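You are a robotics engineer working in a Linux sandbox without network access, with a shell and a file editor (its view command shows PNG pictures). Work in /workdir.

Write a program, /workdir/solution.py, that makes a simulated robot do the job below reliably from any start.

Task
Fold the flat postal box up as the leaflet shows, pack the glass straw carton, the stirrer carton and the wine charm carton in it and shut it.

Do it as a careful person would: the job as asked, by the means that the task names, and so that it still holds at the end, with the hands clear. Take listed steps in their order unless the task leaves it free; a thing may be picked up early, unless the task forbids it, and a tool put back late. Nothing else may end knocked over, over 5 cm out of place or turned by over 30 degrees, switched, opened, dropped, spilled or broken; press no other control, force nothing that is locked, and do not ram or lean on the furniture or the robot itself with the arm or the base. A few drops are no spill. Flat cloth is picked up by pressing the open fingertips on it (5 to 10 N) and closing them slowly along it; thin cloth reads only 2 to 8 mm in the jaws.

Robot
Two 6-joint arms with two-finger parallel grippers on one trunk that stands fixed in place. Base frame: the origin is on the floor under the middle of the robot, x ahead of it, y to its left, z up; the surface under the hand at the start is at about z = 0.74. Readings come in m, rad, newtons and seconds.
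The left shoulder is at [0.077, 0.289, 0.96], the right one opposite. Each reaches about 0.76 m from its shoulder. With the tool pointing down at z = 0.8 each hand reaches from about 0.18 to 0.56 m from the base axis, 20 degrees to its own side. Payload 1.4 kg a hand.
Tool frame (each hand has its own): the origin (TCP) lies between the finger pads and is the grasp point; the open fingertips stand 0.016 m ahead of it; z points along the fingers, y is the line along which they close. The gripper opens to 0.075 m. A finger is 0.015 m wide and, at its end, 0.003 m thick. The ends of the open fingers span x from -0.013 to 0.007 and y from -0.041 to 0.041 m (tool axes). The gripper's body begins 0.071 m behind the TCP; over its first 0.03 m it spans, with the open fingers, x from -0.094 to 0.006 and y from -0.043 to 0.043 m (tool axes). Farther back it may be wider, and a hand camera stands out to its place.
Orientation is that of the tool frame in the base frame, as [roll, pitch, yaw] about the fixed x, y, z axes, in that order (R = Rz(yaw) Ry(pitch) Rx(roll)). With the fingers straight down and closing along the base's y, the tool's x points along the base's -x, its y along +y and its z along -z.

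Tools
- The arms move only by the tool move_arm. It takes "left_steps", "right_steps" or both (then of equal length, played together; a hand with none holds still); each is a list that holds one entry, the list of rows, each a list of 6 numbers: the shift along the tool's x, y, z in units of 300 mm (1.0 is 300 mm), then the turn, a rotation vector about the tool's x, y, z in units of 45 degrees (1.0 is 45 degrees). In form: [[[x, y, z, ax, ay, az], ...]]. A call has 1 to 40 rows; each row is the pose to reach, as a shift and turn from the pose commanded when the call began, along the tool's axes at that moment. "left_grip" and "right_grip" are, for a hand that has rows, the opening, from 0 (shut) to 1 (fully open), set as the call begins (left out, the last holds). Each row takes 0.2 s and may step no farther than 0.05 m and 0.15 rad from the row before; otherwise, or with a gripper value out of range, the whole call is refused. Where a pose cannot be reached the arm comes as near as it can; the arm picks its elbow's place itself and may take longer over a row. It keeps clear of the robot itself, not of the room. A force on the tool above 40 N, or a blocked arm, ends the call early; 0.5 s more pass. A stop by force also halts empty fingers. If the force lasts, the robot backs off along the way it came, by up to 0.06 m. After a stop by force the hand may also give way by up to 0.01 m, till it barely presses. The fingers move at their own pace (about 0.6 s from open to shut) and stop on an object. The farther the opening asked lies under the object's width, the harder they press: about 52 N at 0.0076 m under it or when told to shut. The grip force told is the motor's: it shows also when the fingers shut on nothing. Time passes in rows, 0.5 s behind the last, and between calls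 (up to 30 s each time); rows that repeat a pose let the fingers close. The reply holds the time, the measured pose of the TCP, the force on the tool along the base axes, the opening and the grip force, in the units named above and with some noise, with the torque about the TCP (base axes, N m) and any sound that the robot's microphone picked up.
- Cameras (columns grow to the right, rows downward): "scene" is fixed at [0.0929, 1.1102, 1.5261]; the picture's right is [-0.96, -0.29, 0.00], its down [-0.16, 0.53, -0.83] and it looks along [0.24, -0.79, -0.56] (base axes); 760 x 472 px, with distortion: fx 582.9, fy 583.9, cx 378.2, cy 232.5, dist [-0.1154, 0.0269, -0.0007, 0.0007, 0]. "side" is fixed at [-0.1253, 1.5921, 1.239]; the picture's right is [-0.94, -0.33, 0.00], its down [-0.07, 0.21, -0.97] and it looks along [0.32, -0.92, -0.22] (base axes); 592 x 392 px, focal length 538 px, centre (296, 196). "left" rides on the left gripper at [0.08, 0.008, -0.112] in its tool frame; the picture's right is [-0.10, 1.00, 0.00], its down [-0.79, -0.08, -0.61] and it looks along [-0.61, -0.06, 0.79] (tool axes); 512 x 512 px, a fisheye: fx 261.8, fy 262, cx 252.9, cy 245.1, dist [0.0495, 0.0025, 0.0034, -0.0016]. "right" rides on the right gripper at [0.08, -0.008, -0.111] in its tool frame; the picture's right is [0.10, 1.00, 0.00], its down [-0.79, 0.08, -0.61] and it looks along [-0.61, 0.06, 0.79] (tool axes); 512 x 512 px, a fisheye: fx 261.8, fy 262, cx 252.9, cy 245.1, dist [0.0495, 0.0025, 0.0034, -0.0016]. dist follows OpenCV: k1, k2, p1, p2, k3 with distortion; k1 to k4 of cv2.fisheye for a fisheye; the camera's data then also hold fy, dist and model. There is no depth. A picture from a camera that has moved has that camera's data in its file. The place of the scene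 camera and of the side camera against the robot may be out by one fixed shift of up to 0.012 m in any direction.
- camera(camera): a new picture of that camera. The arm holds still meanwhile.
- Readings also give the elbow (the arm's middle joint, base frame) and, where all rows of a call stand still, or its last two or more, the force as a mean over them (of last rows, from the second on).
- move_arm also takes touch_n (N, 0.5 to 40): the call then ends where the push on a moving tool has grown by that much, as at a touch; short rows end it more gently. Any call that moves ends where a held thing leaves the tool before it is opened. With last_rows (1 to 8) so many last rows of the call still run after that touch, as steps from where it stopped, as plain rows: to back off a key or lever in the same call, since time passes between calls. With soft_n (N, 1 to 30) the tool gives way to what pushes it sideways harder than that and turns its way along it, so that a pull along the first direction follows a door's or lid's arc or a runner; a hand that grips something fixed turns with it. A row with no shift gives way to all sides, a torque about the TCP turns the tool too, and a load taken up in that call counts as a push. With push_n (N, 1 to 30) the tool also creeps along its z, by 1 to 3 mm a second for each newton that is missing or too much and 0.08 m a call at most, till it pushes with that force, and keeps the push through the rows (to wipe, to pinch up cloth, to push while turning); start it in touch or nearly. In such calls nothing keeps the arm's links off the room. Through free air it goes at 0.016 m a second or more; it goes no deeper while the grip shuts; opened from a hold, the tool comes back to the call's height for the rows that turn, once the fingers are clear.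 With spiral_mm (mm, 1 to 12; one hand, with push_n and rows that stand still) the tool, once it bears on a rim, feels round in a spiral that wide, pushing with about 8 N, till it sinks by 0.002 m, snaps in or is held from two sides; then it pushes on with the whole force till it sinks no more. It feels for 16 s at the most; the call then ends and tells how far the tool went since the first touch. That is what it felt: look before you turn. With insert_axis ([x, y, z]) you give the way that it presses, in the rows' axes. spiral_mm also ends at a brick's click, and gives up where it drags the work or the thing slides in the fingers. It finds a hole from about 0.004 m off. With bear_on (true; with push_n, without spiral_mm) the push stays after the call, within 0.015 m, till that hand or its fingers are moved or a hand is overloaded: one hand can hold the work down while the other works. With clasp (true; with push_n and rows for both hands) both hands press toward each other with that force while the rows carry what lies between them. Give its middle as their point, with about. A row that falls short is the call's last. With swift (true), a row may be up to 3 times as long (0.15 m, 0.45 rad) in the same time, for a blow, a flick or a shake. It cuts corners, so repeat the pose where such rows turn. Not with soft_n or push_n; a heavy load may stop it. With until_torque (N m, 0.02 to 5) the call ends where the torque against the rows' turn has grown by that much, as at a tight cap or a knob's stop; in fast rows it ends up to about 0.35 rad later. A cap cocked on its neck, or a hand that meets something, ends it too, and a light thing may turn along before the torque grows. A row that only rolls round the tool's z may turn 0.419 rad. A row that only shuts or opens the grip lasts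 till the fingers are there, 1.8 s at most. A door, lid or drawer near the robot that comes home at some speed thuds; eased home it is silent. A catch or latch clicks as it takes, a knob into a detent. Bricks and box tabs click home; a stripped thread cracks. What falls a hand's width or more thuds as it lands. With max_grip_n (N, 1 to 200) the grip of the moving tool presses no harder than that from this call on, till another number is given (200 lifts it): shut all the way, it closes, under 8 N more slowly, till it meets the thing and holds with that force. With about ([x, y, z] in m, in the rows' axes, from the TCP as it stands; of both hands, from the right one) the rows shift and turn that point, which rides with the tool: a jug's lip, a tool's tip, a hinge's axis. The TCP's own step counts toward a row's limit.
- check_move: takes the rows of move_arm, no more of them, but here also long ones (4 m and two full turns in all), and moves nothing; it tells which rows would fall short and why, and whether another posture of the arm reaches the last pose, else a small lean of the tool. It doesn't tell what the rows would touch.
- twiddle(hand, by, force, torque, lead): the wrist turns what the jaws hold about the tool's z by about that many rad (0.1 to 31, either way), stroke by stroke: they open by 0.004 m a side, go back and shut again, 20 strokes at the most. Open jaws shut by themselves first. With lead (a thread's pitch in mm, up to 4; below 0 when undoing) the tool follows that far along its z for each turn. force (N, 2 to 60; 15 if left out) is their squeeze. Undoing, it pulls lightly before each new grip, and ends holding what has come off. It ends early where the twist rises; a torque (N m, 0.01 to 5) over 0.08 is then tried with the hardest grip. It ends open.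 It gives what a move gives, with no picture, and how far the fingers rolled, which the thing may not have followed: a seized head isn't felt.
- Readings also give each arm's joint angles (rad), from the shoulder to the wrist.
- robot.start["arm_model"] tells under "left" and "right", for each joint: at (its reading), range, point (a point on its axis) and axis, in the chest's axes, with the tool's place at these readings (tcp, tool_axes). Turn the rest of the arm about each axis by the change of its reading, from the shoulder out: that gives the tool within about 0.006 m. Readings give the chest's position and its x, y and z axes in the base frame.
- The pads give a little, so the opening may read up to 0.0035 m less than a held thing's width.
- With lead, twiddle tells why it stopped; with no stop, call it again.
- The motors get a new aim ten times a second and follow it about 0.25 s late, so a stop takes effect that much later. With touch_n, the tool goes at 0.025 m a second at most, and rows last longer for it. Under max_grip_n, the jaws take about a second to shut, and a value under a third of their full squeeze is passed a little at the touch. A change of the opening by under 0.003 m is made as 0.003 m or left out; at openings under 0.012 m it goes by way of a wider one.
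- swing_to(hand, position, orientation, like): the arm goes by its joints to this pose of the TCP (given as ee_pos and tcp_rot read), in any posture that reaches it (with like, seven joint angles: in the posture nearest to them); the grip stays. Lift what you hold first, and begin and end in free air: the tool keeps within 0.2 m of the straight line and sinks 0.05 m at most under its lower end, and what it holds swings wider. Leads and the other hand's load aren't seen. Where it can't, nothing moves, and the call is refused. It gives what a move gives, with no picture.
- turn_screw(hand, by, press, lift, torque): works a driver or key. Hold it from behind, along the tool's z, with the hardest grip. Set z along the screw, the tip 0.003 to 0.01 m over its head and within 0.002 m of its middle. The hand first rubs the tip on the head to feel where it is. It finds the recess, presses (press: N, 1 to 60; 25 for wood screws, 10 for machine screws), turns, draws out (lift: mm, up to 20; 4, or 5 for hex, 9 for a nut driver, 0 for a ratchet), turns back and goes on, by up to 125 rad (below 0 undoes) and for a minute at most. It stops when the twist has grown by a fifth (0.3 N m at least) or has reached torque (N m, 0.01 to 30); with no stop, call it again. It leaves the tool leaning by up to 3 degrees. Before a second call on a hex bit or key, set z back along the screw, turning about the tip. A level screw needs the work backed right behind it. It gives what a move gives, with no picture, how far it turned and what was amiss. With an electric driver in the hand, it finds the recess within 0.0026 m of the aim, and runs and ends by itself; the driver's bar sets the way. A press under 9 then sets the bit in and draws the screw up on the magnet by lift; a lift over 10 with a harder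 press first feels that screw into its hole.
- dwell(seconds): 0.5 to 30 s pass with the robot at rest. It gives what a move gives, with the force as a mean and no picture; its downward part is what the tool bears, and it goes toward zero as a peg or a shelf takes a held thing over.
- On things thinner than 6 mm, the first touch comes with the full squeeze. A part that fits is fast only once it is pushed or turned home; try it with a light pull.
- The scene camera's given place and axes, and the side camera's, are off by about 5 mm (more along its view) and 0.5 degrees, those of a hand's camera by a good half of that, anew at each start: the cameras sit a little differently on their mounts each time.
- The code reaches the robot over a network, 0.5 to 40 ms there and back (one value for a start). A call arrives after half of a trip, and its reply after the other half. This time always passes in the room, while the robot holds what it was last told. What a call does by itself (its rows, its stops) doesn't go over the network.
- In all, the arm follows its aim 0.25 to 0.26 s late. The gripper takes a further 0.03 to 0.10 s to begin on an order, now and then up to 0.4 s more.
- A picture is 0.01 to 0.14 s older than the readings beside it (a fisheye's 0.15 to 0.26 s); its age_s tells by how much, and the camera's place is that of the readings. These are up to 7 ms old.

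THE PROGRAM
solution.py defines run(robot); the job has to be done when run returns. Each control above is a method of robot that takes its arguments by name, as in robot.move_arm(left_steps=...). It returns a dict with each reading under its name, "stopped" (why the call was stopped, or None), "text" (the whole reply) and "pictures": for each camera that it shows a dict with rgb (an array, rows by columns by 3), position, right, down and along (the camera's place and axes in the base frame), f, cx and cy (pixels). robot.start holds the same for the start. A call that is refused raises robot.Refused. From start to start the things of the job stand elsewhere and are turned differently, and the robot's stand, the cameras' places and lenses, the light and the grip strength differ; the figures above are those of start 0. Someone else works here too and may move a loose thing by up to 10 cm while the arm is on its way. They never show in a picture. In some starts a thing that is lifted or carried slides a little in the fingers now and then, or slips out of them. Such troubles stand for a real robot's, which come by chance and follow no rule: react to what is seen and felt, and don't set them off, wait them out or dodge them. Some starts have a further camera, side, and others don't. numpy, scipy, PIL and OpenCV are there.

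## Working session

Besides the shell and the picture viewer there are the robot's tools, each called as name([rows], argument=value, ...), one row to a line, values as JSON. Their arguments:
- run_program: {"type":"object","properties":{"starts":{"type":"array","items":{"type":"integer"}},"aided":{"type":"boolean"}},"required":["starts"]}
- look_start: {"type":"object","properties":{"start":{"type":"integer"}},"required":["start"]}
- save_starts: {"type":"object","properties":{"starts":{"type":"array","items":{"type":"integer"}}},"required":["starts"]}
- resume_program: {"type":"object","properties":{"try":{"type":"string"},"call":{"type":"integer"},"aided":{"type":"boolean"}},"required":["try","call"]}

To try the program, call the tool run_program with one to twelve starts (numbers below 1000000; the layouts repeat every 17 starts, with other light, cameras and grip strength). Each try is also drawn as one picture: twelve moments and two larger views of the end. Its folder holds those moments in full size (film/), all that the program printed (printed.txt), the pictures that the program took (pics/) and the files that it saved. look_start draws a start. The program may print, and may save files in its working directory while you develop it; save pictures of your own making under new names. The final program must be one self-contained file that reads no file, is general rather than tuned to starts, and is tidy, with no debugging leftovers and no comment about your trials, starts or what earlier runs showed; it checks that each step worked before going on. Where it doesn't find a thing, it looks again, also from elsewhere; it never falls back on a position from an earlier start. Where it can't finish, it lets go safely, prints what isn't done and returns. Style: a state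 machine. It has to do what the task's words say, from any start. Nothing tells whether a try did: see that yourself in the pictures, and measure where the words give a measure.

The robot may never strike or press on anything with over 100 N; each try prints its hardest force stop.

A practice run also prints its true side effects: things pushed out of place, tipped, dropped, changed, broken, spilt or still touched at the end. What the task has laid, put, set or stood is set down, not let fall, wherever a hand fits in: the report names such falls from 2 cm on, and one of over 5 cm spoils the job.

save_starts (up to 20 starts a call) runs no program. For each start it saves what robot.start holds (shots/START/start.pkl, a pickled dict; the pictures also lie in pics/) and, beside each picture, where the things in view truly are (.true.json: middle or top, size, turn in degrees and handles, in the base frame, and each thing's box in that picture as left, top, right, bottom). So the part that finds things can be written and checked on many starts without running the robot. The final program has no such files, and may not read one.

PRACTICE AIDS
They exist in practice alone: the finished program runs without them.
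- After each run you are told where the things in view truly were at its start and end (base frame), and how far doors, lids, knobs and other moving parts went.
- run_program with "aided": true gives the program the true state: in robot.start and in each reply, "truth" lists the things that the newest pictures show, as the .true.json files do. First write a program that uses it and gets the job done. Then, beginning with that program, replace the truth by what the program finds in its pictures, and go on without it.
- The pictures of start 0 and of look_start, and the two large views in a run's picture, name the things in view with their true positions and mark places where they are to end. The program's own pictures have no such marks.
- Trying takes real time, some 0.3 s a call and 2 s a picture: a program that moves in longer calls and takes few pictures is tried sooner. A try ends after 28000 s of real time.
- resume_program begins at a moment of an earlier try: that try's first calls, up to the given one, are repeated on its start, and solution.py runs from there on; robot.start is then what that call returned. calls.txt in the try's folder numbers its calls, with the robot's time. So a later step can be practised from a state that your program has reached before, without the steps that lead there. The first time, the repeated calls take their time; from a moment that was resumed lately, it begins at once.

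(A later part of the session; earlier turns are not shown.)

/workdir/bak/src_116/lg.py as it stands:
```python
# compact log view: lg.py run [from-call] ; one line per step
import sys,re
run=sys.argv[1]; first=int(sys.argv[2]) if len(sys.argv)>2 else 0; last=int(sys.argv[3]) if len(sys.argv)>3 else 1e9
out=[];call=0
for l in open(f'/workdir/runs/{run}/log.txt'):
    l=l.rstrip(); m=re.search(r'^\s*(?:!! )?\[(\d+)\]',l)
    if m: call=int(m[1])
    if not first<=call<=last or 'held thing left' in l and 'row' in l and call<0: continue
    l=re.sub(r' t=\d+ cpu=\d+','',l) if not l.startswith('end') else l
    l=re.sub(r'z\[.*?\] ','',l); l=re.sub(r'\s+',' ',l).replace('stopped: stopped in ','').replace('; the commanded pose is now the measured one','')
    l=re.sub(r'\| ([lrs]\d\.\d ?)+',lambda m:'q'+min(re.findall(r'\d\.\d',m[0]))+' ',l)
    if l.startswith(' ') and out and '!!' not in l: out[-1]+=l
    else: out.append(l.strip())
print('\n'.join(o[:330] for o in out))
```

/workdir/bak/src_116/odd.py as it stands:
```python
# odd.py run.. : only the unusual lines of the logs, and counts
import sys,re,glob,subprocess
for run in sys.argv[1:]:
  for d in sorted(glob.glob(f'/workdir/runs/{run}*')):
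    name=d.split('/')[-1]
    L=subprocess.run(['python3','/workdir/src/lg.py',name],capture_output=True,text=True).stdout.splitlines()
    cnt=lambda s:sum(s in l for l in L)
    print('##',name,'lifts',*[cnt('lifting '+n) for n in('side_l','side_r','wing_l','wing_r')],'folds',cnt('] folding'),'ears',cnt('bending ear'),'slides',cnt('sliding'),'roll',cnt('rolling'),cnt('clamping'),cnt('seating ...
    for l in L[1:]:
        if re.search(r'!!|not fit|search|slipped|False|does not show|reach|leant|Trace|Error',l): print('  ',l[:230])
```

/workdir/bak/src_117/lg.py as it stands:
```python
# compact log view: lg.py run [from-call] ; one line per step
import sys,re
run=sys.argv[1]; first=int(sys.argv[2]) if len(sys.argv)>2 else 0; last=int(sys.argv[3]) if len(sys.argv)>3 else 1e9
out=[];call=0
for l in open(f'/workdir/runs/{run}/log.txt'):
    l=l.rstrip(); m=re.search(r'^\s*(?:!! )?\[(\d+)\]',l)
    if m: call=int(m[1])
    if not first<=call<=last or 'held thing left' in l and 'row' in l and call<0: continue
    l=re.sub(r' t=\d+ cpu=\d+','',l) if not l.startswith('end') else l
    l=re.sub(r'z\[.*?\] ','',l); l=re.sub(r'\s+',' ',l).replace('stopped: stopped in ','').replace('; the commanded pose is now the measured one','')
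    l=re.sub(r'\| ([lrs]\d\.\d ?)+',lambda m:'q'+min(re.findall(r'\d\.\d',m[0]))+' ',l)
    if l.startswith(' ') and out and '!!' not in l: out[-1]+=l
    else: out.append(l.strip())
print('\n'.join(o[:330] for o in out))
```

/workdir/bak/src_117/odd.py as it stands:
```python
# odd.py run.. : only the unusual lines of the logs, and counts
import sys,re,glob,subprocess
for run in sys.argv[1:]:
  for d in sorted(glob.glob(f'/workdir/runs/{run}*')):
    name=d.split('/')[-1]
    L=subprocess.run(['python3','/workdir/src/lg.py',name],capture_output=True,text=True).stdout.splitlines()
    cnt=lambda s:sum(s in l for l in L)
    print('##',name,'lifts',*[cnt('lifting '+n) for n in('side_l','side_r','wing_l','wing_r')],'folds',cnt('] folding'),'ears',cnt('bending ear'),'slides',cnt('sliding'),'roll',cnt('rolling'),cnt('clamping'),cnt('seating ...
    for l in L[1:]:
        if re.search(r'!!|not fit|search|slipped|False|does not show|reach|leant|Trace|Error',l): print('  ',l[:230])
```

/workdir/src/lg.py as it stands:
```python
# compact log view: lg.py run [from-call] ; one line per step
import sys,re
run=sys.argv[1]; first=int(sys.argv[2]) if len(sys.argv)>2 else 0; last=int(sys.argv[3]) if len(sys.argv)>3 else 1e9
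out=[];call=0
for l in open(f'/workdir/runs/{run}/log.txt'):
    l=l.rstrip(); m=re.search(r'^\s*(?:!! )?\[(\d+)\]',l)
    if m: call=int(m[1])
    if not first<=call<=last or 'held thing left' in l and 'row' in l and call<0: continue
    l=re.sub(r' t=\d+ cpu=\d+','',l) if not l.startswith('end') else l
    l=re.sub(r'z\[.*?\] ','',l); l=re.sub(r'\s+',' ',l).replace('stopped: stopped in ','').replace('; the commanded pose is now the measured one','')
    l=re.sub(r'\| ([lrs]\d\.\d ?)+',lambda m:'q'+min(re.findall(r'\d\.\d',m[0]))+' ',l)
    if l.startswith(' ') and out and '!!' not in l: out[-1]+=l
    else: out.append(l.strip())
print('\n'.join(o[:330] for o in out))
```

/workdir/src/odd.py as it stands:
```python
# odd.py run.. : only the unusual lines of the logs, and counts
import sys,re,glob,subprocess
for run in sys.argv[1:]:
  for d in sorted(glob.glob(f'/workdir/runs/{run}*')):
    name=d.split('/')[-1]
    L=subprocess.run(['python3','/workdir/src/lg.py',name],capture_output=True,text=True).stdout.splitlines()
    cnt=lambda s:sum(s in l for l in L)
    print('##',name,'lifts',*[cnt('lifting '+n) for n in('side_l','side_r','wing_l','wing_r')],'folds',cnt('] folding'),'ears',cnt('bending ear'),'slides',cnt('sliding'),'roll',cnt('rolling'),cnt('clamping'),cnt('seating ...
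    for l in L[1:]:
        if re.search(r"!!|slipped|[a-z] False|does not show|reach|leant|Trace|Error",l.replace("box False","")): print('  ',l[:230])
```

run_program(starts=[67,71,84,88,55,56,57,59], aided=true)

```text
start 67: the program ran to its end; ended at 1698 s after 967 calls; force stops 0; side effects: none; picture: runs/119_start67/film.png
truly, at the start (base frame, m): flat postal box middle [0.409, 0.247, 0.741], turned -79.0 degrees; glass straw carton middle [0.516, -0.158, 0.753], turned -167.0 degrees; flat postal box inside top [0.411, 0.248, 0.743], turned -79.0 degrees; stirrer carton middle [0.503, -0.085, 0.753], turned -170.0 degrees; wine charm carton middle [0.49, -0.013, 0.754], turned -173.0 degrees; flat postal box front wall middle [0.308, 0.228, 0.741], turned to -0.0 degrees (shut 90.0, open 0.0); flat postal box wall top middle [0.278, 0.222, 0.741], turned to -0.0 degrees (shut 90.0, open 0.0); flat postal box inner wall middle [0.249, 0.216, 0.741], turned to 0.0 degrees (shut 90.0, open 0.0); flat postal box right front ear middle [0.333, 0.102, 0.741], turned to -0.0 degrees (shut 90.0, open 0.0); flat postal box right side middle [0.433, 0.122, 0.741], turned to 0.0 degrees (shut 90.0, open 0.0); flat postal box left front ear middle [0.284, 0.353, 0.741], turned to -0.0 degrees (shut 90.0, open 0.0); flat postal box left side middle [0.385, 0.373, 0.741], turned to 0.0 degrees (shut 90.0, open 0.0); flat postal box back wall middle [0.51, 0.267, 0.741], turned to -0.0 degrees (shut 90.0, open 0.0); flat postal box right back ear middle [0.534, 0.141, 0.741], turned to 0.0 degrees (shut 90.0, open 0.0); flat postal box left back ear middle [0.485, 0.393, 0.741], turned to 0.0 degrees (shut 90.0, open 0.0); flat postal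 box lid middle [0.607, 0.286, 0.741], turned to 0.0 degrees (shut 90.0, open 0.0)
truly, at the end (base frame, m): flat postal box middle [0.346, 0.143, 0.741], turned -8.0 degrees; glass straw carton middle [0.347, 0.153, 0.752], turned -99.0 degrees; flat postal box inside top [0.346, 0.145, 0.743], turned -8.0 degrees; stirrer carton middle [0.394, 0.143, 0.752], turned -98.0 degrees; wine charm carton middle [0.292, 0.162, 0.753], turned 82.0 degrees; flat postal box back wall middle [0.357, 0.22, 0.768], turned to 88.0 degrees (shut 90.0, open 0.0); flat postal box left back ear middle [0.284, 0.225, 0.768], turned to 92.2 degrees (shut 90.0, open 0.0); flat postal box right back ear middle [0.427, 0.205, 0.768], turned to 92.3 degrees (shut 90.0, open 0.0); flat postal box lid middle [0.347, 0.15, 0.793], turned to 93.6 degrees (shut 90.0, open 0.0); yellow t-shirt middle [0.579, -0.328, 0.772], its own corners (two of the hem, then the upper outer ends) [[0.575, -0.249, 0.741], [0.583, -0.321, 0.741], [0.481, -0.377, 0.741], [0.656, -0.273, 0.741]], the middle of its top edge [0.557, -0.412, 0.745], 20% lying open; white order tray middle [0.503, -0.085, 0.746], turned -170.0 degrees; flat postal box left lid wing middle [0.253, 0.16, 0.772], turned to 95.9 degrees (shut 90.0, open 0.0); flat postal box right lid wing middle [0.44, 0.135, 0.772], turned to 97.7 degrees (shut 90.0, open 0.0); flat postal box left side middle [0.246, 0.157, 0.768], turned to 90.0 degrees (shut 90.0, open 0.0); flat postal box right side middle [0.447, 0.129, 0.768], turned to 89.8 degrees (shut 90.0, open 0.0); flat postal box wall top middle [0.336, 0.07, 0.795], turned to 86.1 degrees (shut 90.0, open 0.0)
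truly, parts that move: flat postal box front wall turns from 90 (shut) to 0 (open) degrees: -0 at the start, -2.2 to 90.6 on the way, 89.5 at the end; flat postal box wall top turns from 90 (shut) to 0 (open) degrees: -0 at the start, -0.3 to 98.7 on the way, 86.1 at the end; flat postal box inner wall turns from 90 (shut) to 0 (open) degrees: 0 at the start, 0 to 108.8 on the way, 93.1 at the end; flat postal box right front ear turns from 90 (shut) to 0 (open) degrees: -0 at the start, -74.8 to 159.5 on the way, 89.6 at the end; flat postal box right side turns from 90 (shut) to 0 (open) degrees: 0 at the start, 0 to 160 on the way, 89.8 at the end; flat postal box left front ear turns from 90 (shut) to 0 (open) degrees: -0 at the start, -63.5 to 161.3 on the way, 89.6 at the end; flat postal box left side turns from 90 (shut) to 0 (open) degrees: 0 at the start, 0 to 158 on the way, 90 at the end; flat postal box back wall turns from 90 (shut) to 0 (open) degrees: -0 at the start, -1.5 to 90.6 on the way, 88 at the end

start 71: the program ran to its end; ended at 126 s after 52 calls; force stops 0; side effects: none; picture: runs/119_start71/film.png
truly, at the start (base frame, m): flat postal box middle [0.467, 0.347, 0.741], turned -101.0 degrees; glass straw carton middle [0.428, 0.005, 0.753], turned 50.0 degrees; flat postal box inside top [0.468, 0.347, 0.743], turned -101.0 degrees; stirrer carton middle [0.483, -0.046, 0.753], turned 47.0 degrees; wine charm carton middle [0.536, -0.097, 0.754], turned 44.0 degrees; flat postal box front wall middle [0.365, 0.366, 0.741], turned to -0.0 degrees (shut 90.0, open 0.0); flat postal box right front ear middle [0.342, 0.241, 0.741], turned to -0.0 degrees (shut 90.0, open 0.0); flat postal box wall top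 middle [0.336, 0.372, 0.741], turned to -0.0 degrees (shut 90.0, open 0.0); flat postal box inner wall middle [0.307, 0.377, 0.741], turned to 0.0 degrees (shut 90.0, open 0.0); flat postal box right side middle [0.443, 0.221, 0.741], turned to 0.0 degrees (shut 90.0, open 0.0); flat postal box left front ear middle [0.39, 0.492, 0.741], turned to -0.0 degrees (shut 90.0, open 0.0); flat postal box back wall middle [0.568, 0.328, 0.741], turned to -0.0 degrees (shut 90.0, open 0.0); flat postal box right back ear middle [0.544, 0.202, 0.741], turned to 0.0 degrees (shut 90.0, open 0.0); flat postal box left side middle [0.491, 0.473, 0.741], turned to 0.0 degrees (shut 90.0, open 0.0); flat postal box left back ear middle [0.591, 0.454, 0.741], turned to 0.0 degrees (shut 90.0, open 0.0); flat postal box lid middle [0.665, 0.31, 0.741], turned to 0.0 degrees (shut 90.0, open 0.0)
truly, at the end (base frame, m): flat postal box middle [0.467, 0.347, 0.741], turned -101.0 degrees; glass straw carton middle [0.428, 0.005, 0.753], turned 50.0 degrees; flat postal box inside top [0.468, 0.347, 0.743], turned -101.0 degrees; stirrer carton middle [0.483, -0.046, 0.753], turned 47.0 degrees; wine charm carton middle [0.536, -0.097, 0.754], turned 44.0 degrees; flat postal box front wall middle [0.365, 0.366, 0.741], turned to -0.0 degrees (shut 90.0, open 0.0); flat postal box wall top middle [0.336, 0.372, 0.741], turned to -0.0 degrees (shut 90.0, open 0.0); flat postal box inner wall middle [0.307, 0.377, 0.741], turned to 0.0 degrees (shut 90.0, open 0.0); flat postal box left front ear middle [0.39, 0.492, 0.741], turned to -0.0 degrees (shut 90.0, open 0.0); flat postal box left side middle [0.491, 0.473, 0.741], turned to 0.0 degrees (shut 90.0, open 0.0); flat postal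 box right front ear middle [0.342, 0.241, 0.741], turned to -0.0 degrees (shut 90.0, open 0.0); flat postal box right side middle [0.443, 0.221, 0.741], turned to 0.0 degrees (shut 90.0, open 0.0); flat postal box back wall middle [0.568, 0.328, 0.741], turned to -0.0 degrees (shut 90.0, open 0.0); white order tray middle [0.483, -0.046, 0.746], turned 47.0 degrees; flat postal box left back ear middle [0.591, 0.454, 0.741], turned to 0.0 degrees (shut 90.0, open 0.0); yellow t-shirt middle [0.629, -0.328, 0.772], its own corners (two of the hem, then the upper outer ends) [[0.625, -0.249, 0.741], [0.633, -0.321, 0.741], [0.531, -0.377, 0.741], [0.706, -0.273, 0.741]], the middle of its top edge [0.607, -0.412, 0.745], 20% lying open
truly, parts that move: flat postal box front wall turns from 90 (shut) to 0 (open) degrees: -0 at the start, -0 to -0 on the way, -0 at the end; flat postal box right front ear turns from 90 (shut) to 0 (open) degrees: -0 at the start, -0 to -0 on the way, -0 at the end; flat postal box wall top turns from 90 (shut) to 0 (open) degrees: -0 at the start, -0 to -0 on the way, -0 at the end; flat postal box inner wall turns from 90 (shut) to 0 (open) degrees: 0 at the start, 0 to 0 on the way, 0 at the end; flat postal box right side turns from 90 (shut) to 0 (open) degrees: 0 at the start, 0 to 0 on the way, 0 at the end; flat postal box left front ear turns from 90 (shut) to 0 (open) degrees: -0 at the start, -0 to -0 on the way, -0 at the end; flat postal box back wall turns from 90 (shut) to 0 (open) degrees: -0 at the start, -0 to -0 on the way, -0 at the end; flat postal box right back ear turns from 90 (shut) to 0 (open) degrees: 0 at the start, 0 to 0 on the way, 0 at the end

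start 84: the program ran to its end; ended at 1004 s after 575 calls; force stops 0; side effects: postal box is still touched; picture: runs/119_start84/film.png
truly, at the start (base frame, m): flat postal box middle [0.409, 0.248, 0.741], turned -79.0 degrees; glass straw carton middle [0.516, -0.158, 0.753], turned -167.0 degrees; flat postal box inside top [0.411, 0.248, 0.743], turned -79.0 degrees; stirrer carton middle [0.503, -0.085, 0.753], turned -170.0 degrees; wine charm carton middle [0.49, -0.013, 0.754], turned -173.0 degrees; flat postal box front wall middle [0.307, 0.228, 0.741], turned to -0.0 degrees (shut 90.0, open 0.0); flat postal box wall top middle [0.278, 0.222, 0.741], turned to -0.0 degrees (shut 90.0, open 0.0); flat postal box inner wall middle [0.249, 0.216, 0.741], turned to 0.0 degrees (shut 90.0, open 0.0); flat postal box right front ear middle [0.333, 0.102, 0.741], turned to -0.0 degrees (shut 90.0, open 0.0); flat postal box right side middle [0.433, 0.122, 0.741], turned to 0.0 degrees (shut 90.0, open 0.0); flat postal box left front ear middle [0.284, 0.354, 0.741], turned to -0.0 degrees (shut 90.0, open 0.0); flat postal box left side middle [0.384, 0.373, 0.741], turned to 0.0 degrees (shut 90.0, open 0.0); flat postal box back wall middle [0.51, 0.267, 0.741], turned to -0.0 degrees (shut 90.0, open 0.0); flat postal box right back ear middle [0.534, 0.141, 0.741], turned to 0.0 degrees (shut 90.0, open 0.0); yellow t-shirt middle [0.579, -0.328, 0.772], its own corners (two of the hem, then the upper outer ends) [[0.575, -0.249, 0.741], [0.583, -0.321, 0.741], [0.481, -0.377, 0.741], [0.656, -0.273, 0.741]], the middle of its top edge [0.557, -0.412, 0.745], 20% lying open; flat postal box left back ear middle [0.485,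 0.393, 0.741], turned to 0.0 degrees (shut 90.0, open 0.0)
truly, at the end (base frame, m): flat postal box middle [0.331, 0.266, 0.741], turned 15.0 degrees; glass straw carton middle [0.516, -0.158, 0.753], turned -167.0 degrees; flat postal box inside top [0.33, 0.268, 0.743], turned 15.0 degrees; stirrer carton middle [0.503, -0.085, 0.753], turned -170.0 degrees; wine charm carton middle [0.49, -0.013, 0.754], turned -173.0 degrees; flat postal box front wall middle [0.351, 0.192, 0.768], turned to 89.6 degrees (shut 90.0, open 0.0); flat postal box inner wall middle [0.349, 0.199, 0.77], turned to 99.1 degrees (shut 90.0, open 0.0); flat postal box wall top middle [0.35, 0.195, 0.795], turned to 80.0 degrees (shut 90.0, open 0.0); flat postal box left front ear middle [0.281, 0.176, 0.767], turned to 89.6 degrees (shut 90.0, open 0.0); flat postal box right front ear middle [0.419, 0.214, 0.767], turned to 89.6 degrees (shut 90.0, open 0.0); flat postal box left side middle [0.233, 0.239, 0.768], turned to 91.1 degrees (shut 90.0, open 0.0); flat postal box right side middle [0.428, 0.293, 0.768], turned to 91.3 degrees (shut 90.0, open 0.0); flat postal box left back ear middle [0.243, 0.315, 0.767], turned to 94.5 degrees (shut 90.0, open 0.0); flat postal box right back ear middle [0.381, 0.353, 0.767], turned to 95.0 degrees (shut 90.0, open 0.0); flat postal box back wall middle [0.303, 0.366, 0.742], turned to 0.2 degrees (shut 90.0, open 0.0); white order tray middle [0.503, -0.085, 0.746], turned -170.0 degrees
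truly, parts that move: flat postal box front wall turns from 90 (shut) to 0 (open) degrees: -0 at the start, -2.3 to 90.7 on the way, 89.6 at the end; flat postal box wall top turns from 90 (shut) to 0 (open) degrees: -0 at the start, -0.3 to 98.8 on the way, 80 at the end; flat postal box inner wall turns from 90 (shut) to 0 (open) degrees: 0 at the start, 0 to 110 on the way, 99.1 at the end; flat postal box right front ear turns from 90 (shut) to 0 (open) degrees: -0 at the start, -75 to 161.3 on the way, 89.6 at the end; flat postal box right side turns from 90 (shut) to 0 (open) degrees: 0 at the start, 0 to 160 on the way, 91.3 at the end; flat postal box left front ear turns from 90 (shut) to 0 (open) degrees: -0 at the start, -63.3 to 160.9 on the way, 89.6 at the end; flat postal box left side turns from 90 (shut) to 0 (open) degrees: 0 at the start, 0 to 158 on the way, 91.1 at the end; flat postal box back wall turns from 90 (shut) to 0 (open) degrees: -0 at the start, -1.8 to 0.7 on the way, 0.2 at the end

start 88: the program ran to its end; ended at 1910 s after 1089 calls; force stops 0; side effects: none; picture: runs/119_start88/film.png
truly, at the start (base frame, m): flat postal box middle [0.467, 0.347, 0.741], turned -101.0 degrees; glass straw carton middle [0.428, 0.005, 0.753], turned 50.0 degrees; flat postal box inside top [0.468, 0.347, 0.743], turned -101.0 degrees; stirrer carton middle [0.483, -0.046, 0.753], turned 47.0 degrees; wine charm carton middle [0.536, -0.097, 0.754], turned 44.0 degrees; flat postal box right front ear middle [0.342, 0.241, 0.741], turned to -0.0 degrees (shut 90.0, open 0.0); flat postal box right side middle [0.443, 0.221, 0.741], turned to 0.0 degrees (shut 90.0, open 0.0); flat postal box inner wall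 middle [0.307, 0.377, 0.741], turned to 0.0 degrees (shut 90.0, open 0.0); flat postal box wall top middle [0.336, 0.372, 0.741], turned to -0.0 degrees (shut 90.0, open 0.0); flat postal box front wall middle [0.365, 0.366, 0.741], turned to -0.0 degrees (shut 90.0, open 0.0); flat postal box right back ear middle [0.544, 0.202, 0.741], turned to 0.0 degrees (shut 90.0, open 0.0); yellow t-shirt middle [0.629, -0.328, 0.772], its own corners (two of the hem, then the upper outer ends) [[0.625, -0.249, 0.741], [0.633, -0.321, 0.741], [0.531, -0.377, 0.741], [0.706, -0.273, 0.741]], the middle of its top edge [0.607, -0.412, 0.745], 20% lying open; white order tray middle [0.483, -0.046, 0.746], turned 47.0 degrees; flat postal box back wall middle [0.568, 0.328, 0.741], turned to -0.0 degrees (shut 90.0, open 0.0); flat postal box left front ear middle [0.39, 0.492, 0.741], turned to -0.0 degrees (shut 90.0, open 0.0)
truly, at the end (base frame, m): flat postal box middle [0.338, 0.174, 0.741], turned 4.0 degrees; glass straw carton middle [0.334, 0.186, 0.763], turned -85.0 degrees; flat postal box inside top [0.338, 0.176, 0.743], turned 4.0 degrees; stirrer carton middle [0.385, 0.185, 0.752], turned 93.0 degrees; wine charm carton middle [0.284, 0.18, 0.753], turned 93.0 degrees; flat postal box back wall middle [0.332, 0.252, 0.768], turned to 88.0 degrees (shut 90.0, open 0.0); flat postal box right back ear middle [0.405, 0.252, 0.768], turned to 91.8 degrees (shut 90.0, open 0.0); flat postal box lid middle [0.337, 0.181, 0.791], turned to 94.6 degrees (shut 90.0, open 0.0); flat postal box left back ear middle [0.261, 0.241, 0.768], turned to 92.0 degrees (shut 90.0, open 0.0); flat postal box right lid wing middle [0.433, 0.186, 0.771], turned to 94.7 degrees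 (shut 90.0, open 0.0); flat postal box right side middle [0.439, 0.182, 0.768], turned to 89.8 degrees (shut 90.0, open 0.0); white order tray middle [0.482, -0.051, 0.746], turned 48.0 degrees; flat postal box left lid wing middle [0.243, 0.172, 0.771], turned to 95.8 degrees (shut 90.0, open 0.0); flat postal box left side middle [0.237, 0.167, 0.768], turned to 90.2 degrees (shut 90.0, open 0.0); flat postal box wall top middle [0.343, 0.101, 0.795], turned to 85.3 degrees (shut 90.0, open 0.0); yellow t-shirt middle [0.629, -0.328, 0.772], its own corners (two of the hem, then the upper outer ends) [[0.625, -0.249, 0.741], [0.633, -0.321, 0.741], [0.531, -0.377, 0.741], [0.706, -0.273, 0.741]], the middle of its top edge [0.607, -0.412, 0.745], 20% lying open
truly, parts that move: flat postal box right front ear turns from 90 (shut) to 0 (open) degrees: -0 at the start, -55.8 to 160.4 on the way, 89.6 at the end; flat postal box right side turns from 90 (shut) to 0 (open) degrees: 0 at the start, 0 to 154.3 on the way, 89.8 at the end; flat postal box inner wall turns from 90 (shut) to 0 (open) degrees: 0 at the start, -0.1 to 110.2 on the way, 93.9 at the end; flat postal box wall top turns from 90 (shut) to 0 (open) degrees: -0 at the start, -0.3 to 98.6 on the way, 85.3 at the end; flat postal box front wall turns from 90 (shut) to 0 (open) degrees: -0 at the start, -3.3 to 90.6 on the way, 89.5 at the end; flat postal box right back ear turns from 90 (shut) to 0 (open) degrees: 0 at the start, -55.8 to 162.1 on the way, 91.8 at the end; flat postal box back wall turns from 90 (shut) to 0 (open) degrees: -0 at the start, -1.8 to 90.6 on the way, 88 at the end; flat postal box left front ear turns from 90 (shut) to 0 (open) degrees: -0 at the start, -48.5 to 161.4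 on the way, 89.6 at the end

start 55: the program ran to its end; ended at 2003 s after 1138 calls; force stops 0; side effects: none; picture: runs/119_start55/film.png
truly, at the start (base frame, m): flat postal box middle [0.425, 0.233, 0.741], turned -64.0 degrees; glass straw carton middle [0.635, -0.188, 0.753], turned -124.0 degrees; flat postal box inside top [0.427, 0.234, 0.743], turned -64.0 degrees; stirrer carton middle [0.575, -0.143, 0.753], turned -127.0 degrees; wine charm carton middle [0.517, -0.098, 0.754], turned -130.0 degrees; flat postal box front wall middle [0.333, 0.188, 0.741], turned to -0.0 degrees (shut 90.0, open 0.0); flat postal box wall top middle [0.306, 0.175, 0.741], turned to -0.0 degrees (shut 90.0, open 0.0); flat postal box inner wall middle [0.279, 0.162, 0.741], turned to -0.0 degrees (shut 90.0, open 0.0); flat postal box left front ear middle [0.277, 0.304, 0.741], turned to -0.0 degrees (shut 90.0, open 0.0); flat postal box left side middle [0.369, 0.349, 0.741], turned to 0.0 degrees (shut 90.0, open 0.0); flat postal box right front ear middle [0.389, 0.073, 0.741], turned to -0.0 degrees (shut 90.0, open 0.0); flat postal box right side middle [0.481, 0.118, 0.741], turned to 0.0 degrees (shut 90.0, open 0.0); flat postal box back wall middle [0.518, 0.279, 0.741], turned to -0.0 degrees (shut 90.0, open 0.0); flat postal box left back ear middle [0.462, 0.393, 0.741], turned to 0.0 degrees (shut 90.0, open 0.0); flat postal box right back ear middle [0.574, 0.163, 0.741], turned to 0.0 degrees (shut 90.0, open 0.0); flat postal box lid middle [0.606, 0.321, 0.741], turned to 0.0 degrees (shut 90.0, open 0.0)
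truly, at the end (base frame, m): flat postal box middle [0.382, 0.149, 0.741], turned -8.0 degrees; glass straw carton middle [0.385, 0.159, 0.752], turned -99.0 degrees; flat postal box inside top [0.382, 0.151, 0.743], turned -8.0 degrees; stirrer carton middle [0.432, 0.146, 0.752], turned -99.0 degrees; wine charm carton middle [0.33, 0.164, 0.753], turned -99.0 degrees; flat postal box left back ear middle [0.321, 0.231, 0.768], turned to 91.5 degrees (shut 90.0, open 0.0); flat postal box back wall middle [0.393, 0.226, 0.768], turned to 87.9 degrees (shut 90.0, open 0.0); flat postal box lid middle [0.383, 0.156, 0.793], turned to 93.6 degrees (shut 90.0, open 0.0); flat postal box right back ear middle [0.464, 0.21, 0.768], turned to 91.9 degrees (shut 90.0, open 0.0); flat postal box left lid wing middle [0.289, 0.167, 0.772], turned to 96.4 degrees (shut 90.0, open 0.0); flat postal box left side middle [0.282, 0.164, 0.768], turned to 89.8 degrees (shut 90.0, open 0.0); white order tray middle [0.575, -0.143, 0.746], turned -127.0 degrees; flat postal box right lid wing middle [0.476, 0.14, 0.772], turned to 96.4 degrees (shut 90.0, open 0.0); flat postal box wall top middle [0.372, 0.076, 0.795], turned to 86.1 degrees (shut 90.0, open 0.0); flat postal box right side middle [0.482, 0.135, 0.768], turned to 90.9 degrees (shut 90.0, open 0.0); flat postal box front wall middle [0.371, 0.073, 0.768], turned to 89.5 degrees (shut 90.0, open 0.0)
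truly, parts that move: flat postal box front wall turns from 90 (shut) to 0 (open) degrees: -0 at the start, -2.7 to 90.6 on the way, 89.5 at the end; flat postal box wall top turns from 90 (shut) to 0 (open) degrees: -0 at the start, -0.3 to 98.8 on the way, 86.1 at the end; flat postal box inner wall turns from 90 (shut) to 0 (open) degrees: -0 at the start, -0.1 to 109.4 on the way, 93.1 at the end; flat postal box left front ear turns from 90 (shut) to 0 (open) degrees: -0 at the start, -63.4 to 160.5 on the way, 89.6 at the end; flat postal box left side turns from 90 (shut) to 0 (open) degrees: 0 at the start, 0 to 157.9 on the way, 89.8 at the end; flat postal box right front ear turns from 90 (shut) to 0 (open) degrees: -0 at the start, -75.4 to 160.7 on the way, 89.6 at the end; flat postal box right side turns from 90 (shut) to 0 (open) degrees: 0 at the start, 0 to 160.2 on the way, 90.9 at the end; flat postal box back wall turns from 90 (shut) to 0 (open) degrees: -0 at the start, -1.6 to 90.5 on the way, 87.9 at the end

start 56: the program ran to its end; ended at 1741 s after 983 calls; force stops 0; side effects: none; picture: runs/119_start56/film.png
truly, at the start (base frame, m): flat postal box middle [0.387, 0.286, 0.741], turned 26.0 degrees; glass straw carton middle [0.244, -0.133, 0.753], turned 90.0 degrees; flat postal box inside top [0.386, 0.287, 0.743], turned 26.0 degrees; stirrer carton middle [0.319, -0.137, 0.753], turned 87.0 degrees; wine charm carton middle [0.392, -0.142, 0.754], turned 84.0 degrees; flat postal box front wall middle [0.433, 0.193, 0.741], turned to -0.0 degrees (shut 90.0, open 0.0); flat postal box wall top middle [0.446, 0.166, 0.741], turned to -0.0 degrees (shut 90.0, open 0.0); flat postal box left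 front ear middle [0.317, 0.137, 0.741], turned to -0.0 degrees (shut 90.0, open 0.0); flat postal box left side middle [0.272, 0.229, 0.741], turned to 0.0 degrees (shut 90.0, open 0.0); flat postal box inner wall middle [0.459, 0.14, 0.741], turned to 0.0 degrees (shut 90.0, open 0.0); white order tray middle [0.319, -0.137, 0.746], turned 87.0 degrees; flat postal box back wall middle [0.342, 0.379, 0.741], turned to -0.0 degrees (shut 90.0, open 0.0); flat postal box right front ear middle [0.547, 0.25, 0.741], turned to -0.0 degrees (shut 90.0, open 0.0); flat postal box right side middle [0.502, 0.342, 0.741], turned to 0.0 degrees (shut 90.0, open 0.0); flat postal box left back ear middle [0.227, 0.322, 0.741], turned to 0.0 degrees (shut 90.0, open 0.0); flat postal box right back ear middle [0.457, 0.434, 0.741], turned to 0.0 degrees (shut 90.0, open 0.0)
truly, at the end (base frame, m): flat postal box middle [0.376, 0.116, 0.741], turned -9.0 degrees; glass straw carton middle [0.378, 0.128, 0.752], turned 81.0 degrees; flat postal box inside top [0.377, 0.118, 0.743], turned -9.0 degrees; stirrer carton middle [0.425, 0.113, 0.752], turned 80.0 degrees; wine charm carton middle [0.325, 0.133, 0.753], turned 82.0 degrees; white order tray middle [0.318, -0.137, 0.746], turned 87.0 degrees; flat postal box left back ear middle [0.316, 0.199, 0.768], turned to 91.6 degrees (shut 90.0, open 0.0); flat postal box back wall middle [0.388, 0.193, 0.768], turned to 87.9 degrees (shut 90.0, open 0.0); flat postal box right back ear middle [0.458, 0.177, 0.768], turned to 91.4 degrees (shut 90.0, open 0.0); flat postal box lid middle [0.377, 0.123, 0.792], turned to 93.9 degrees (shut 90.0, open 0.0); flat postal box wall top middle [0.365, 0.044, 0.795], turned to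 85.9 degrees (shut 90.0, open 0.0); flat postal box left lid wing middle [0.283, 0.135, 0.772], turned to 96.7 degrees (shut 90.0, open 0.0); yellow t-shirt middle [0.58, -0.378, 0.772], its own corners (two of the hem, then the upper outer ends) [[0.575, -0.299, 0.741], [0.583, -0.371, 0.741], [0.481, -0.427, 0.741], [0.656, -0.323, 0.741]], the middle of its top edge [0.557, -0.462, 0.745], 20% lying open; flat postal box front wall middle [0.365, 0.04, 0.768], turned to 89.5 degrees (shut 90.0, open 0.0); flat postal box left side middle [0.276, 0.132, 0.768], turned to 90.6 degrees (shut 90.0, open 0.0); flat postal box right front ear middle [0.437, 0.033, 0.768], turned to 89.6 degrees (shut 90.0, open 0.0)
truly, parts that move: flat postal box front wall turns from 90 (shut) to 0 (open) degrees: -0 at the start, -3.5 to 90.6 on the way, 89.5 at the end; flat postal box wall top turns from 90 (shut) to 0 (open) degrees: -0 at the start, -0.3 to 98.8 on the way, 85.9 at the end; flat postal box left front ear turns from 90 (shut) to 0 (open) degrees: -0 at the start, -62.3 to 161 on the way, 89.6 at the end; flat postal box left side turns from 90 (shut) to 0 (open) degrees: 0 at the start, 0 to 156.1 on the way, 90.6 at the end; flat postal box inner wall turns from 90 (shut) to 0 (open) degrees: 0 at the start, 0 to 109.3 on the way, 93.3 at the end; flat postal box back wall turns from 90 (shut) to 0 (open) degrees: -0 at the start, -2.9 to 89.5 on the way, 87.9 at the end; flat postal box right front ear turns from 90 (shut) to 0 (open) degrees: -0 at the start, -47.9 to 160.5 on the way, 89.6 at the end; flat postal box right side turns from 90 (shut) to 0 (open) degrees: 0 at the start, 0 to 151.8 on the way, 90.4 at the end

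start 57: the program ran to its end; ended at 1888 s after 1074 calls; force stops 2, the hardest at 40 N; side effects: none; picture: runs/119_start57/film.png
truly, at the start (base frame, m): flat postal box middle [0.415, 0.251, 0.741], turned -43.0 degrees; glass straw carton middle [0.411, -0.178, 0.753], turned -123.0 degrees; flat postal box inside top [0.416, 0.252, 0.743], turned -43.0 degrees; stirrer carton middle [0.35, -0.134, 0.753], turned -126.0 degrees; wine charm carton middle [0.291, -0.09, 0.754], turned -129.0 degrees; flat postal box front wall middle [0.344, 0.175, 0.741], turned to -0.0 degrees (shut 90.0, open 0.0); flat postal box wall top middle [0.324, 0.154, 0.741], turned to -0.0 degrees (shut 90.0, open 0.0); white order tray middle [0.35, -0.134, 0.746], turned -126.0 degrees; flat postal box inner wall middle [0.304, 0.132, 0.741], turned to 0.0 degrees (shut 90.0, open 0.0); flat postal box left front ear middle [0.252, 0.264, 0.741], turned to -0.0 degrees (shut 90.0, open 0.0); flat postal box right front ear middle [0.438, 0.088, 0.741], turned to -0.0 degrees (shut 90.0, open 0.0); flat postal box left side middle [0.322, 0.338, 0.741], turned to 0.0 degrees (shut 90.0, open 0.0); flat postal box right side middle [0.508, 0.163, 0.741], turned to 0.0 degrees (shut 90.0, open 0.0); flat postal box back wall middle [0.486, 0.326, 0.741], turned to -0.0 degrees (shut 90.0, open 0.0); flat postal box left back ear middle [0.392, 0.413, 0.741], turned to 0.0 degrees (shut 90.0, open 0.0); flat postal box right back ear middle [0.579, 0.238, 0.741], turned to 0.0 degrees (shut 90.0, open 0.0)
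truly, at the end (base frame, m): flat postal box middle [0.413, 0.172, 0.741], turned -9.0 degrees; glass straw carton middle [0.413, 0.18, 0.752], turned -100.0 degrees; flat postal box inside top [0.414, 0.174, 0.743], turned -9.0 degrees; stirrer carton middle [0.461, 0.17, 0.752], turned -101.0 degrees; wine charm carton middle [0.358, 0.193, 0.753], turned -100.0 degrees; flat postal box left back ear middle [0.353, 0.255, 0.768], turned to 91.8 degrees (shut 90.0, open 0.0); white order tray middle [0.35, -0.133, 0.746], turned -126.0 degrees; flat postal box back wall middle [0.426, 0.248, 0.768], turned to 88.0 degrees (shut 90.0, open 0.0); flat postal box lid middle [0.414, 0.179, 0.792], turned to 94.2 degrees (shut 90.0, open 0.0); flat postal box left lid wing middle [0.32, 0.191, 0.772], turned to 96.3 degrees (shut 90.0, open 0.0); flat postal box right back ear middle [0.496, 0.232, 0.768], turned to 92.4 degrees (shut 90.0, open 0.0); flat postal box left side middle [0.313, 0.188, 0.768], turned to 89.8 degrees (shut 90.0, open 0.0); flat postal box right lid wing middle [0.508, 0.161, 0.772], turned to 95.7 degrees (shut 90.0, open 0.0); flat postal box wall top middle [0.402, 0.099, 0.795], turned to 87.1 degrees (shut 90.0, open 0.0); flat postal box right side middle [0.513, 0.156, 0.768], turned to 90.9 degrees (shut 90.0, open 0.0); yellow t-shirt middle [0.58, -0.428, 0.772], its own corners (two of the hem, then the upper outer ends) [[0.575, -0.349, 0.741], [0.583, -0.421, 0.741], [0.481, -0.477, 0.741], [0.656, -0.373, 0.741]], the middle of its top edge [0.557, -0.512, 0.745], 20% lying open
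truly, parts that move: flat postal box front wall turns from 90 (shut) to 0 (open) degrees: -0 at the start, -2.8 to 90.6 on the way, 89.5 at the end; flat postal box wall top turns from 90 (shut) to 0 (open) degrees: -0 at the start, -0.3 to 98.5 on the way, 87.1 at the end; flat postal box inner wall turns from 90 (shut) to 0 (open) degrees: 0 at the start, 0 to 108.8 on the way, 92.2 at the end; flat postal box left front ear turns from 90 (shut) to 0 (open) degrees: -0 at the start, -34 to 160.7 on the way, 89.6 at the end; flat postal box right front ear turns from 90 (shut) to 0 (open) degrees: -0 at the start, -75.1 to 161 on the way, 89.6 at the end; flat postal box left side turns from 90 (shut) to 0 (open) degrees: 0 at the start, 0 to 149.6 on the way, 89.8 at the end; flat postal box right side turns from 90 (shut) to 0 (open) degrees: 0 at the start, 0 to 159.8 on the way, 90.9 at the end; flat postal box back wall turns from 90 (shut) to 0 (open) degrees: -0 at the start, -1.5 to 89.4 on the way, 88 at the end

start 59: the program ran to its end; ended at 1840 s after 1026 calls; force stops 0; side effects: none; picture: runs/119_start59/film.png
truly, at the start (base frame, m): flat postal box middle [0.482, 0.202, 0.741], turned -23.0 degrees; glass straw carton middle [0.349, -0.181, 0.753], turned 88.0 degrees; flat postal box inside top [0.483, 0.204, 0.743], turned -23.0 degrees; stirrer carton middle [0.424, -0.187, 0.753], turned 85.0 degrees; wine charm carton middle [0.497, -0.193, 0.754], turned 82.0 degrees; flat postal box left front ear middle [0.324, 0.159, 0.741], turned to -0.0 degrees (shut 90.0, open 0.0); flat postal box inner wall middle [0.418, 0.053, 0.741], turned to 0.0 degrees (shut 90.0, open 0.0); flat postal box wall top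 middle [0.43, 0.08, 0.741], turned to -0.0 degrees (shut 90.0, open 0.0); flat postal box left side middle [0.364, 0.253, 0.741], turned to 0.0 degrees (shut 90.0, open 0.0); flat postal box front wall middle [0.442, 0.108, 0.741], turned to -0.0 degrees (shut 90.0, open 0.0); white order tray middle [0.424, -0.187, 0.746], turned 85.0 degrees; flat postal box left back ear middle [0.405, 0.347, 0.741], turned to 0.0 degrees (shut 90.0, open 0.0); flat postal box right front ear middle [0.56, 0.058, 0.741], turned to -0.0 degrees (shut 90.0, open 0.0); yellow t-shirt middle [0.63, -0.428, 0.772], its own corners (two of the hem, then the upper outer ends) [[0.625, -0.349, 0.741], [0.633, -0.421, 0.741], [0.531, -0.477, 0.741], [0.706, -0.373, 0.741]], the middle of its top edge [0.607, -0.512, 0.745], 20% lying open; flat postal box back wall middle [0.523, 0.297, 0.741], turned to -0.0 degrees (shut 90.0, open 0.0)
truly, at the end (base frame, m): flat postal box middle [0.363, 0.125, 0.741], turned -9.0 degrees; glass straw carton middle [0.362, 0.136, 0.752], turned 79.0 degrees; flat postal box inside top [0.363, 0.127, 0.743], turned -9.0 degrees; stirrer carton middle [0.41, 0.124, 0.752], turned 81.0 degrees; wine charm carton middle [0.306, 0.139, 0.753], turned 81.0 degrees; white order tray middle [0.424, -0.187, 0.746], turned 85.0 degrees; flat postal box back wall middle [0.374, 0.202, 0.768], turned to 87.9 degrees (shut 90.0, open 0.0); flat postal box left back ear middle [0.302, 0.208, 0.768], turned to 91.3 degrees (shut 90.0, open 0.0); flat postal box right back ear middle [0.445, 0.186, 0.768], turned to 91.3 degrees (shut 90.0, open 0.0); flat postal box lid middle [0.364, 0.132, 0.791], turned to 94.6 degrees (shut 90.0, open 0.0); flat postal box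 wall top middle [0.352, 0.052, 0.795], turned to 85.1 degrees (shut 90.0, open 0.0); flat postal box left lid wing middle [0.27, 0.144, 0.771], turned to 96.4 degrees (shut 90.0, open 0.0); flat postal box right front ear middle [0.423, 0.042, 0.768], turned to 89.6 degrees (shut 90.0, open 0.0); flat postal box left side middle [0.262, 0.14, 0.768], turned to 89.8 degrees (shut 90.0, open 0.0); flat postal box front wall middle [0.351, 0.049, 0.768], turned to 89.5 degrees (shut 90.0, open 0.0); flat postal box inner wall middle [0.352, 0.056, 0.769], turned to 94.1 degrees (shut 90.0, open 0.0)
truly, parts that move: flat postal box left front ear turns from 90 (shut) to 0 (open) degrees: -0 at the start, -50.3 to 158.1 on the way, 89.6 at the end; flat postal box inner wall turns from 90 (shut) to 0 (open) degrees: 0 at the start, 0 to 109.4 on the way, 94.1 at the end; flat postal box wall top turns from 90 (shut) to 0 (open) degrees: -0 at the start, -0.2 to 98.8 on the way, 85.1 at the end; flat postal box left side turns from 90 (shut) to 0 (open) degrees: 0 at the start, 0 to 153.9 on the way, 89.8 at the end; flat postal box front wall turns from 90 (shut) to 0 (open) degrees: -0 at the start, -1.9 to 90.6 on the way, 89.5 at the end; flat postal box left back ear turns from 90 (shut) to 0 (open) degrees: 0 at the start, -50.6 to 161 on the way, 91.3 at the end; flat postal box right front ear turns from 90 (shut) to 0 (open) degrees: -0 at the start, -73.2 to 160.7 on the way, 89.6 at the end; flat postal box back wall turns from 90 (shut) to 0 (open) degrees: -0 at the start, -1.6 to 88.5 on the way, 87.9 at the end
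```

```bash
cd /workdir/src; python3 odd.py 119; python3 lg.py 119_start71
```

```text
## 119_start55 lifts 3 6 4 7 folds 4 ears 5 slides 6 roll 1 0 1 back 1 flap 1 shut 1 | end [1138] t=2003 cpu=89 ['back=88', 'lid=94', 'wing_l=96', 'wing_r=96', 'flap=86']
## 119_start56 lifts 3 3 2 2 folds 4 ears 6 slides 8 roll 1 0 1 back 1 flap 1 shut 1 | end [983] t=1741 cpu=83  ['back=88', 'lid=94', 'wing_r=96', 'wing_l=97', 'flap=86']
   [903] packing the wine charm carton [907] wine ch True err [6. 0. 0.] -1 tilt 0 grip slid [-3.4 0. 0. ] [0. 0. 0.] grip slid [0. 0. 0.] [0. 0. 0.] [933] stirrer does not show
## 119_start57 lifts 5 3 2 5 folds 4 ears 5 slides 7 roll 1 0 1 back 1 flap 1 shut 1 | end [1074] t=1888 cpu=98 ['back=88', 'wing_l=96', 'lid=94', 'flap=86', 'wing_r=96']
   !! [117] In state fold_sides: stopped in row 1 (left hand): the force on the tool passed its limit at 40 N (the readings are from after the stop).
   !! [141] In state fold_sides: stopped in row 1 (left hand): the force on the tool passed its limit at 40 N (the readings are from after the stop).
## 119_start59 lifts 4 3 3 2 folds 4 ears 6 slides 7 roll 1 0 1 back 1 flap 1 shut 1 | end [1026] t=1840 cpu=92 ['back=88', 'wing_l=96', 'lid=95', 'flap=85', 'wing_r=97']
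## 119_start67 lifts 2 2 2 2 folds 4 ears 6 slides 8 roll 1 0 1 back 1 flap 1 shut 1 | end [967] t=1698 cpu=95  ['back=88', 'lid=94', 'wing_l=96', 'wing_r=98', 'flap=86']
   !! [886] In state pack: the wine charm carton has been moved.
## 119_start71 lifts 0 1 0 0 folds 0 ears 0 slides 0 roll 0 0 0 back 0 flap 0 shut 0 | end [52] t=126 cpu=84 []
   !! [20] In state survey: the box is not to be seen. [26] search False err -467 -347 10.7 [32] search False err -467 -347 10.7 [38] search False err -467 -347 10.7
   !! [38] In state survey: the box is not to be seen. [44] search False err -467 -347 10.7 [50] search True s0.4 err -397 -342 -77.4 [52] calibrate True 3 s0.4 err -390 -336 -76.2 [52] glass s False [52] stirrer False [52] wine ch F
   !! [52] In state fold_sides: the arms do not reach the box.
   !! [52] In state recover: no hand gets a view of the box.
   !! [52] In state recover: no hand gets a view of the box.
   !! [52] In state recover: no hand gets a view of the box.
   !! [52] In state recover: no hand gets a view of the box.
   !! [52] In state recover: no hand gets a view of the box.
   !! [52] In state recover: no hand gets a view of the box.
   !! [52] In state recover: no hand gets a view of the box.
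   !! [52] In state recover: no hand gets a view of the box.
   !! [52] In state recover: no hand gets a view of the box.
   !! [52] In state recover: no hand gets a view of the box.
   !! [52] Not done: the sides are not folded up; the ears are not folded in; the front wall is not rolled over the ears; its tabs are not home; the lid's wings are not folded; the back wall is not raised; the lid's flap is not folde
## 119_start84 lifts 3 2 0 0 folds 2 ears 5 slides 4 roll 1 0 0 back 0 flap 0 shut 0 | end [575] t=1004 cpu=61  []
   !! [522] In state fold_front: an arm fell short of its way. [523] right hand out of reac: row 1 (row 1: the arm would meet the robot's body; short by 0.013 m and 0.017 rad) [525] right hand out of reac: row 1 (row 1: the arm would
   !! [525] In state recover: an arm fell short of its way. [526] right hand out of reac: row 1 (row 1: the arm would meet the robot's body; short by 0.012 m and 0.017 rad) [528] right hand out of reac: row 1 (row 1: the arm would me
   !! [534] In state recover: an arm fell short of its way. [535] right hand out of reac: row 1 (row 1: the arm would meet the robot's body; short by 0.009 m and 0.017 rad) [537] right hand out of reac: row 1 (row 1: the arm would me
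   !! [537] In state recover: an arm fell short of its way. [538] right hand out of reac: row 1 (row 1: the arm would meet the robot's body; short by 0.012 m and 0.017 rad) [540] right hand out of reac: row 1 (row 1: the arm would me
   !! [542] In state recover: an arm fell short of its way. [543] right hand out of reac: row 1 (row 1: the arm would meet the robot's body; short by 0.013 m and 0.017 rad) [545] right hand out of reac: row 1 (row 1: the arm would me
   !! [545] In state recover: an arm fell short of its way. [546] right hand out of reac: row 1 (row 1: the arm would meet the robot's body; short by 0.012 m and 0.017 rad) [548] right hand out of reac: row 1 (row 1: the arm would me
   !! [554] In state recover: an arm fell short of its way. [555] right hand out of reac: row 1 (row 1: the arm would meet the robot's body; short by 0.008 m and 0.017 rad) [557] right hand out of reac: row 1 (row 1: the arm would me
   !! [563] In state recover: an arm fell short of its way. [564] right hand out of reac: row 1 (row 1: the arm would meet the robot's body; short by 0.01 m and 0.017 rad) [566] right hand out of reac: row 1 (row 1: the arm would mee
   !! [566] In state recover: an arm fell short of its way. [567] right hand out of reac: row 1 (row 1: the arm would meet the robot's body; short by 0.013 m and 0.017 rad) [569] right hand out of reac: row 1 (row 1: the arm would me
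   !! [569] In state recover: an arm fell short of its way. [570] right hand out of reac: row 1 (row 1: the arm would meet the robot's body; short by 0.013 m and 0.017 rad) [572] right hand out of reac: row 1 (row 1: the arm would me
   !! [572] In state recover: an arm fell short of its way. [573] right hand out of reac: row 1 (row 1: the arm would meet the robot's body; short by 0.013 m and 0.017 rad) [575] right hand out of reac: row 1 (row 1: the arm would me
   !! [575] Not done: the front wall is not rolled over the ears; its tabs are not home; the lid's wings are not folded; the back wall is not raised; the lid's flap is not folded; the cartons are not all packed; the lid is not shut; 
## 119_start88 lifts 3 2 2 2 folds 4 ears 5 slides 10 roll 1 1 2 back 1 flap 1 shut 1 | end [1089] t=1910 cpu=89 ['back=88', 'lid=95', 'wing_r=95', 'flap=85', 'wing_l=96']
   !! [562] In state fold_front: stopped in row 8 (right hand): the arm was blocked.
   !! [881] In state pack: stopped in row 20 (left hand): the held thing left the tool.
   [885] packing the glass straw carton [900] glass s False
   !! [903] In state pack: the jaws missed the glass straw carton.
   !! [968] In state pack: stopped in row 6 (right hand): the held thing left the tool.
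[8] search False err -467 -347 10.7 [14] search False err -467 -347 10.7 [20] search False err -467 -347 10.7
!! [20] In state survey: the box is not to be seen. [26] search False err -467 -347 10.7 [32] search False err -467 -347 10.7 [38] search False err -467 -347 10.7
!! [38] In state survey: the box is not to be seen. [44] search False err -467 -347 10.7 [50] search True s0.4 err -397 -342 -77.4 [52] calibrate True 3 s0.4 err -390 -336 -76.2 [52] glass s False [52] stirrer False [52] wine ch False
[52] lifting side_r
!! [52] In state fold_sides: the arms do not reach the box.
!! [52] In state recover: no hand gets a view of the box.
!! [52] In state recover: no hand gets a view of the box.
!! [52] In state recover: no hand gets a view of the box.
!! [52] In state recover: no hand gets a view of the box.
!! [52] In state recover: no hand gets a view of the box.
!! [52] In state recover: no hand gets a view of the box.
!! [52] In state recover: no hand gets a view of the box.
!! [52] In state recover: no hand gets a view of the box.
!! [52] In state recover: no hand gets a view of the box.
!! [52] In state recover: no hand gets a view of the box.
!! [52] Not done: the sides are not folded up; the ears are not folded in; the front wall is not rolled over the ears; its tabs are not home; the lid's wings are not folded; the back wall is not raised; the lid's flap is not folded; the cartons are not all packed; the lid is not shut.
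end [52] t=126 cpu=84
```

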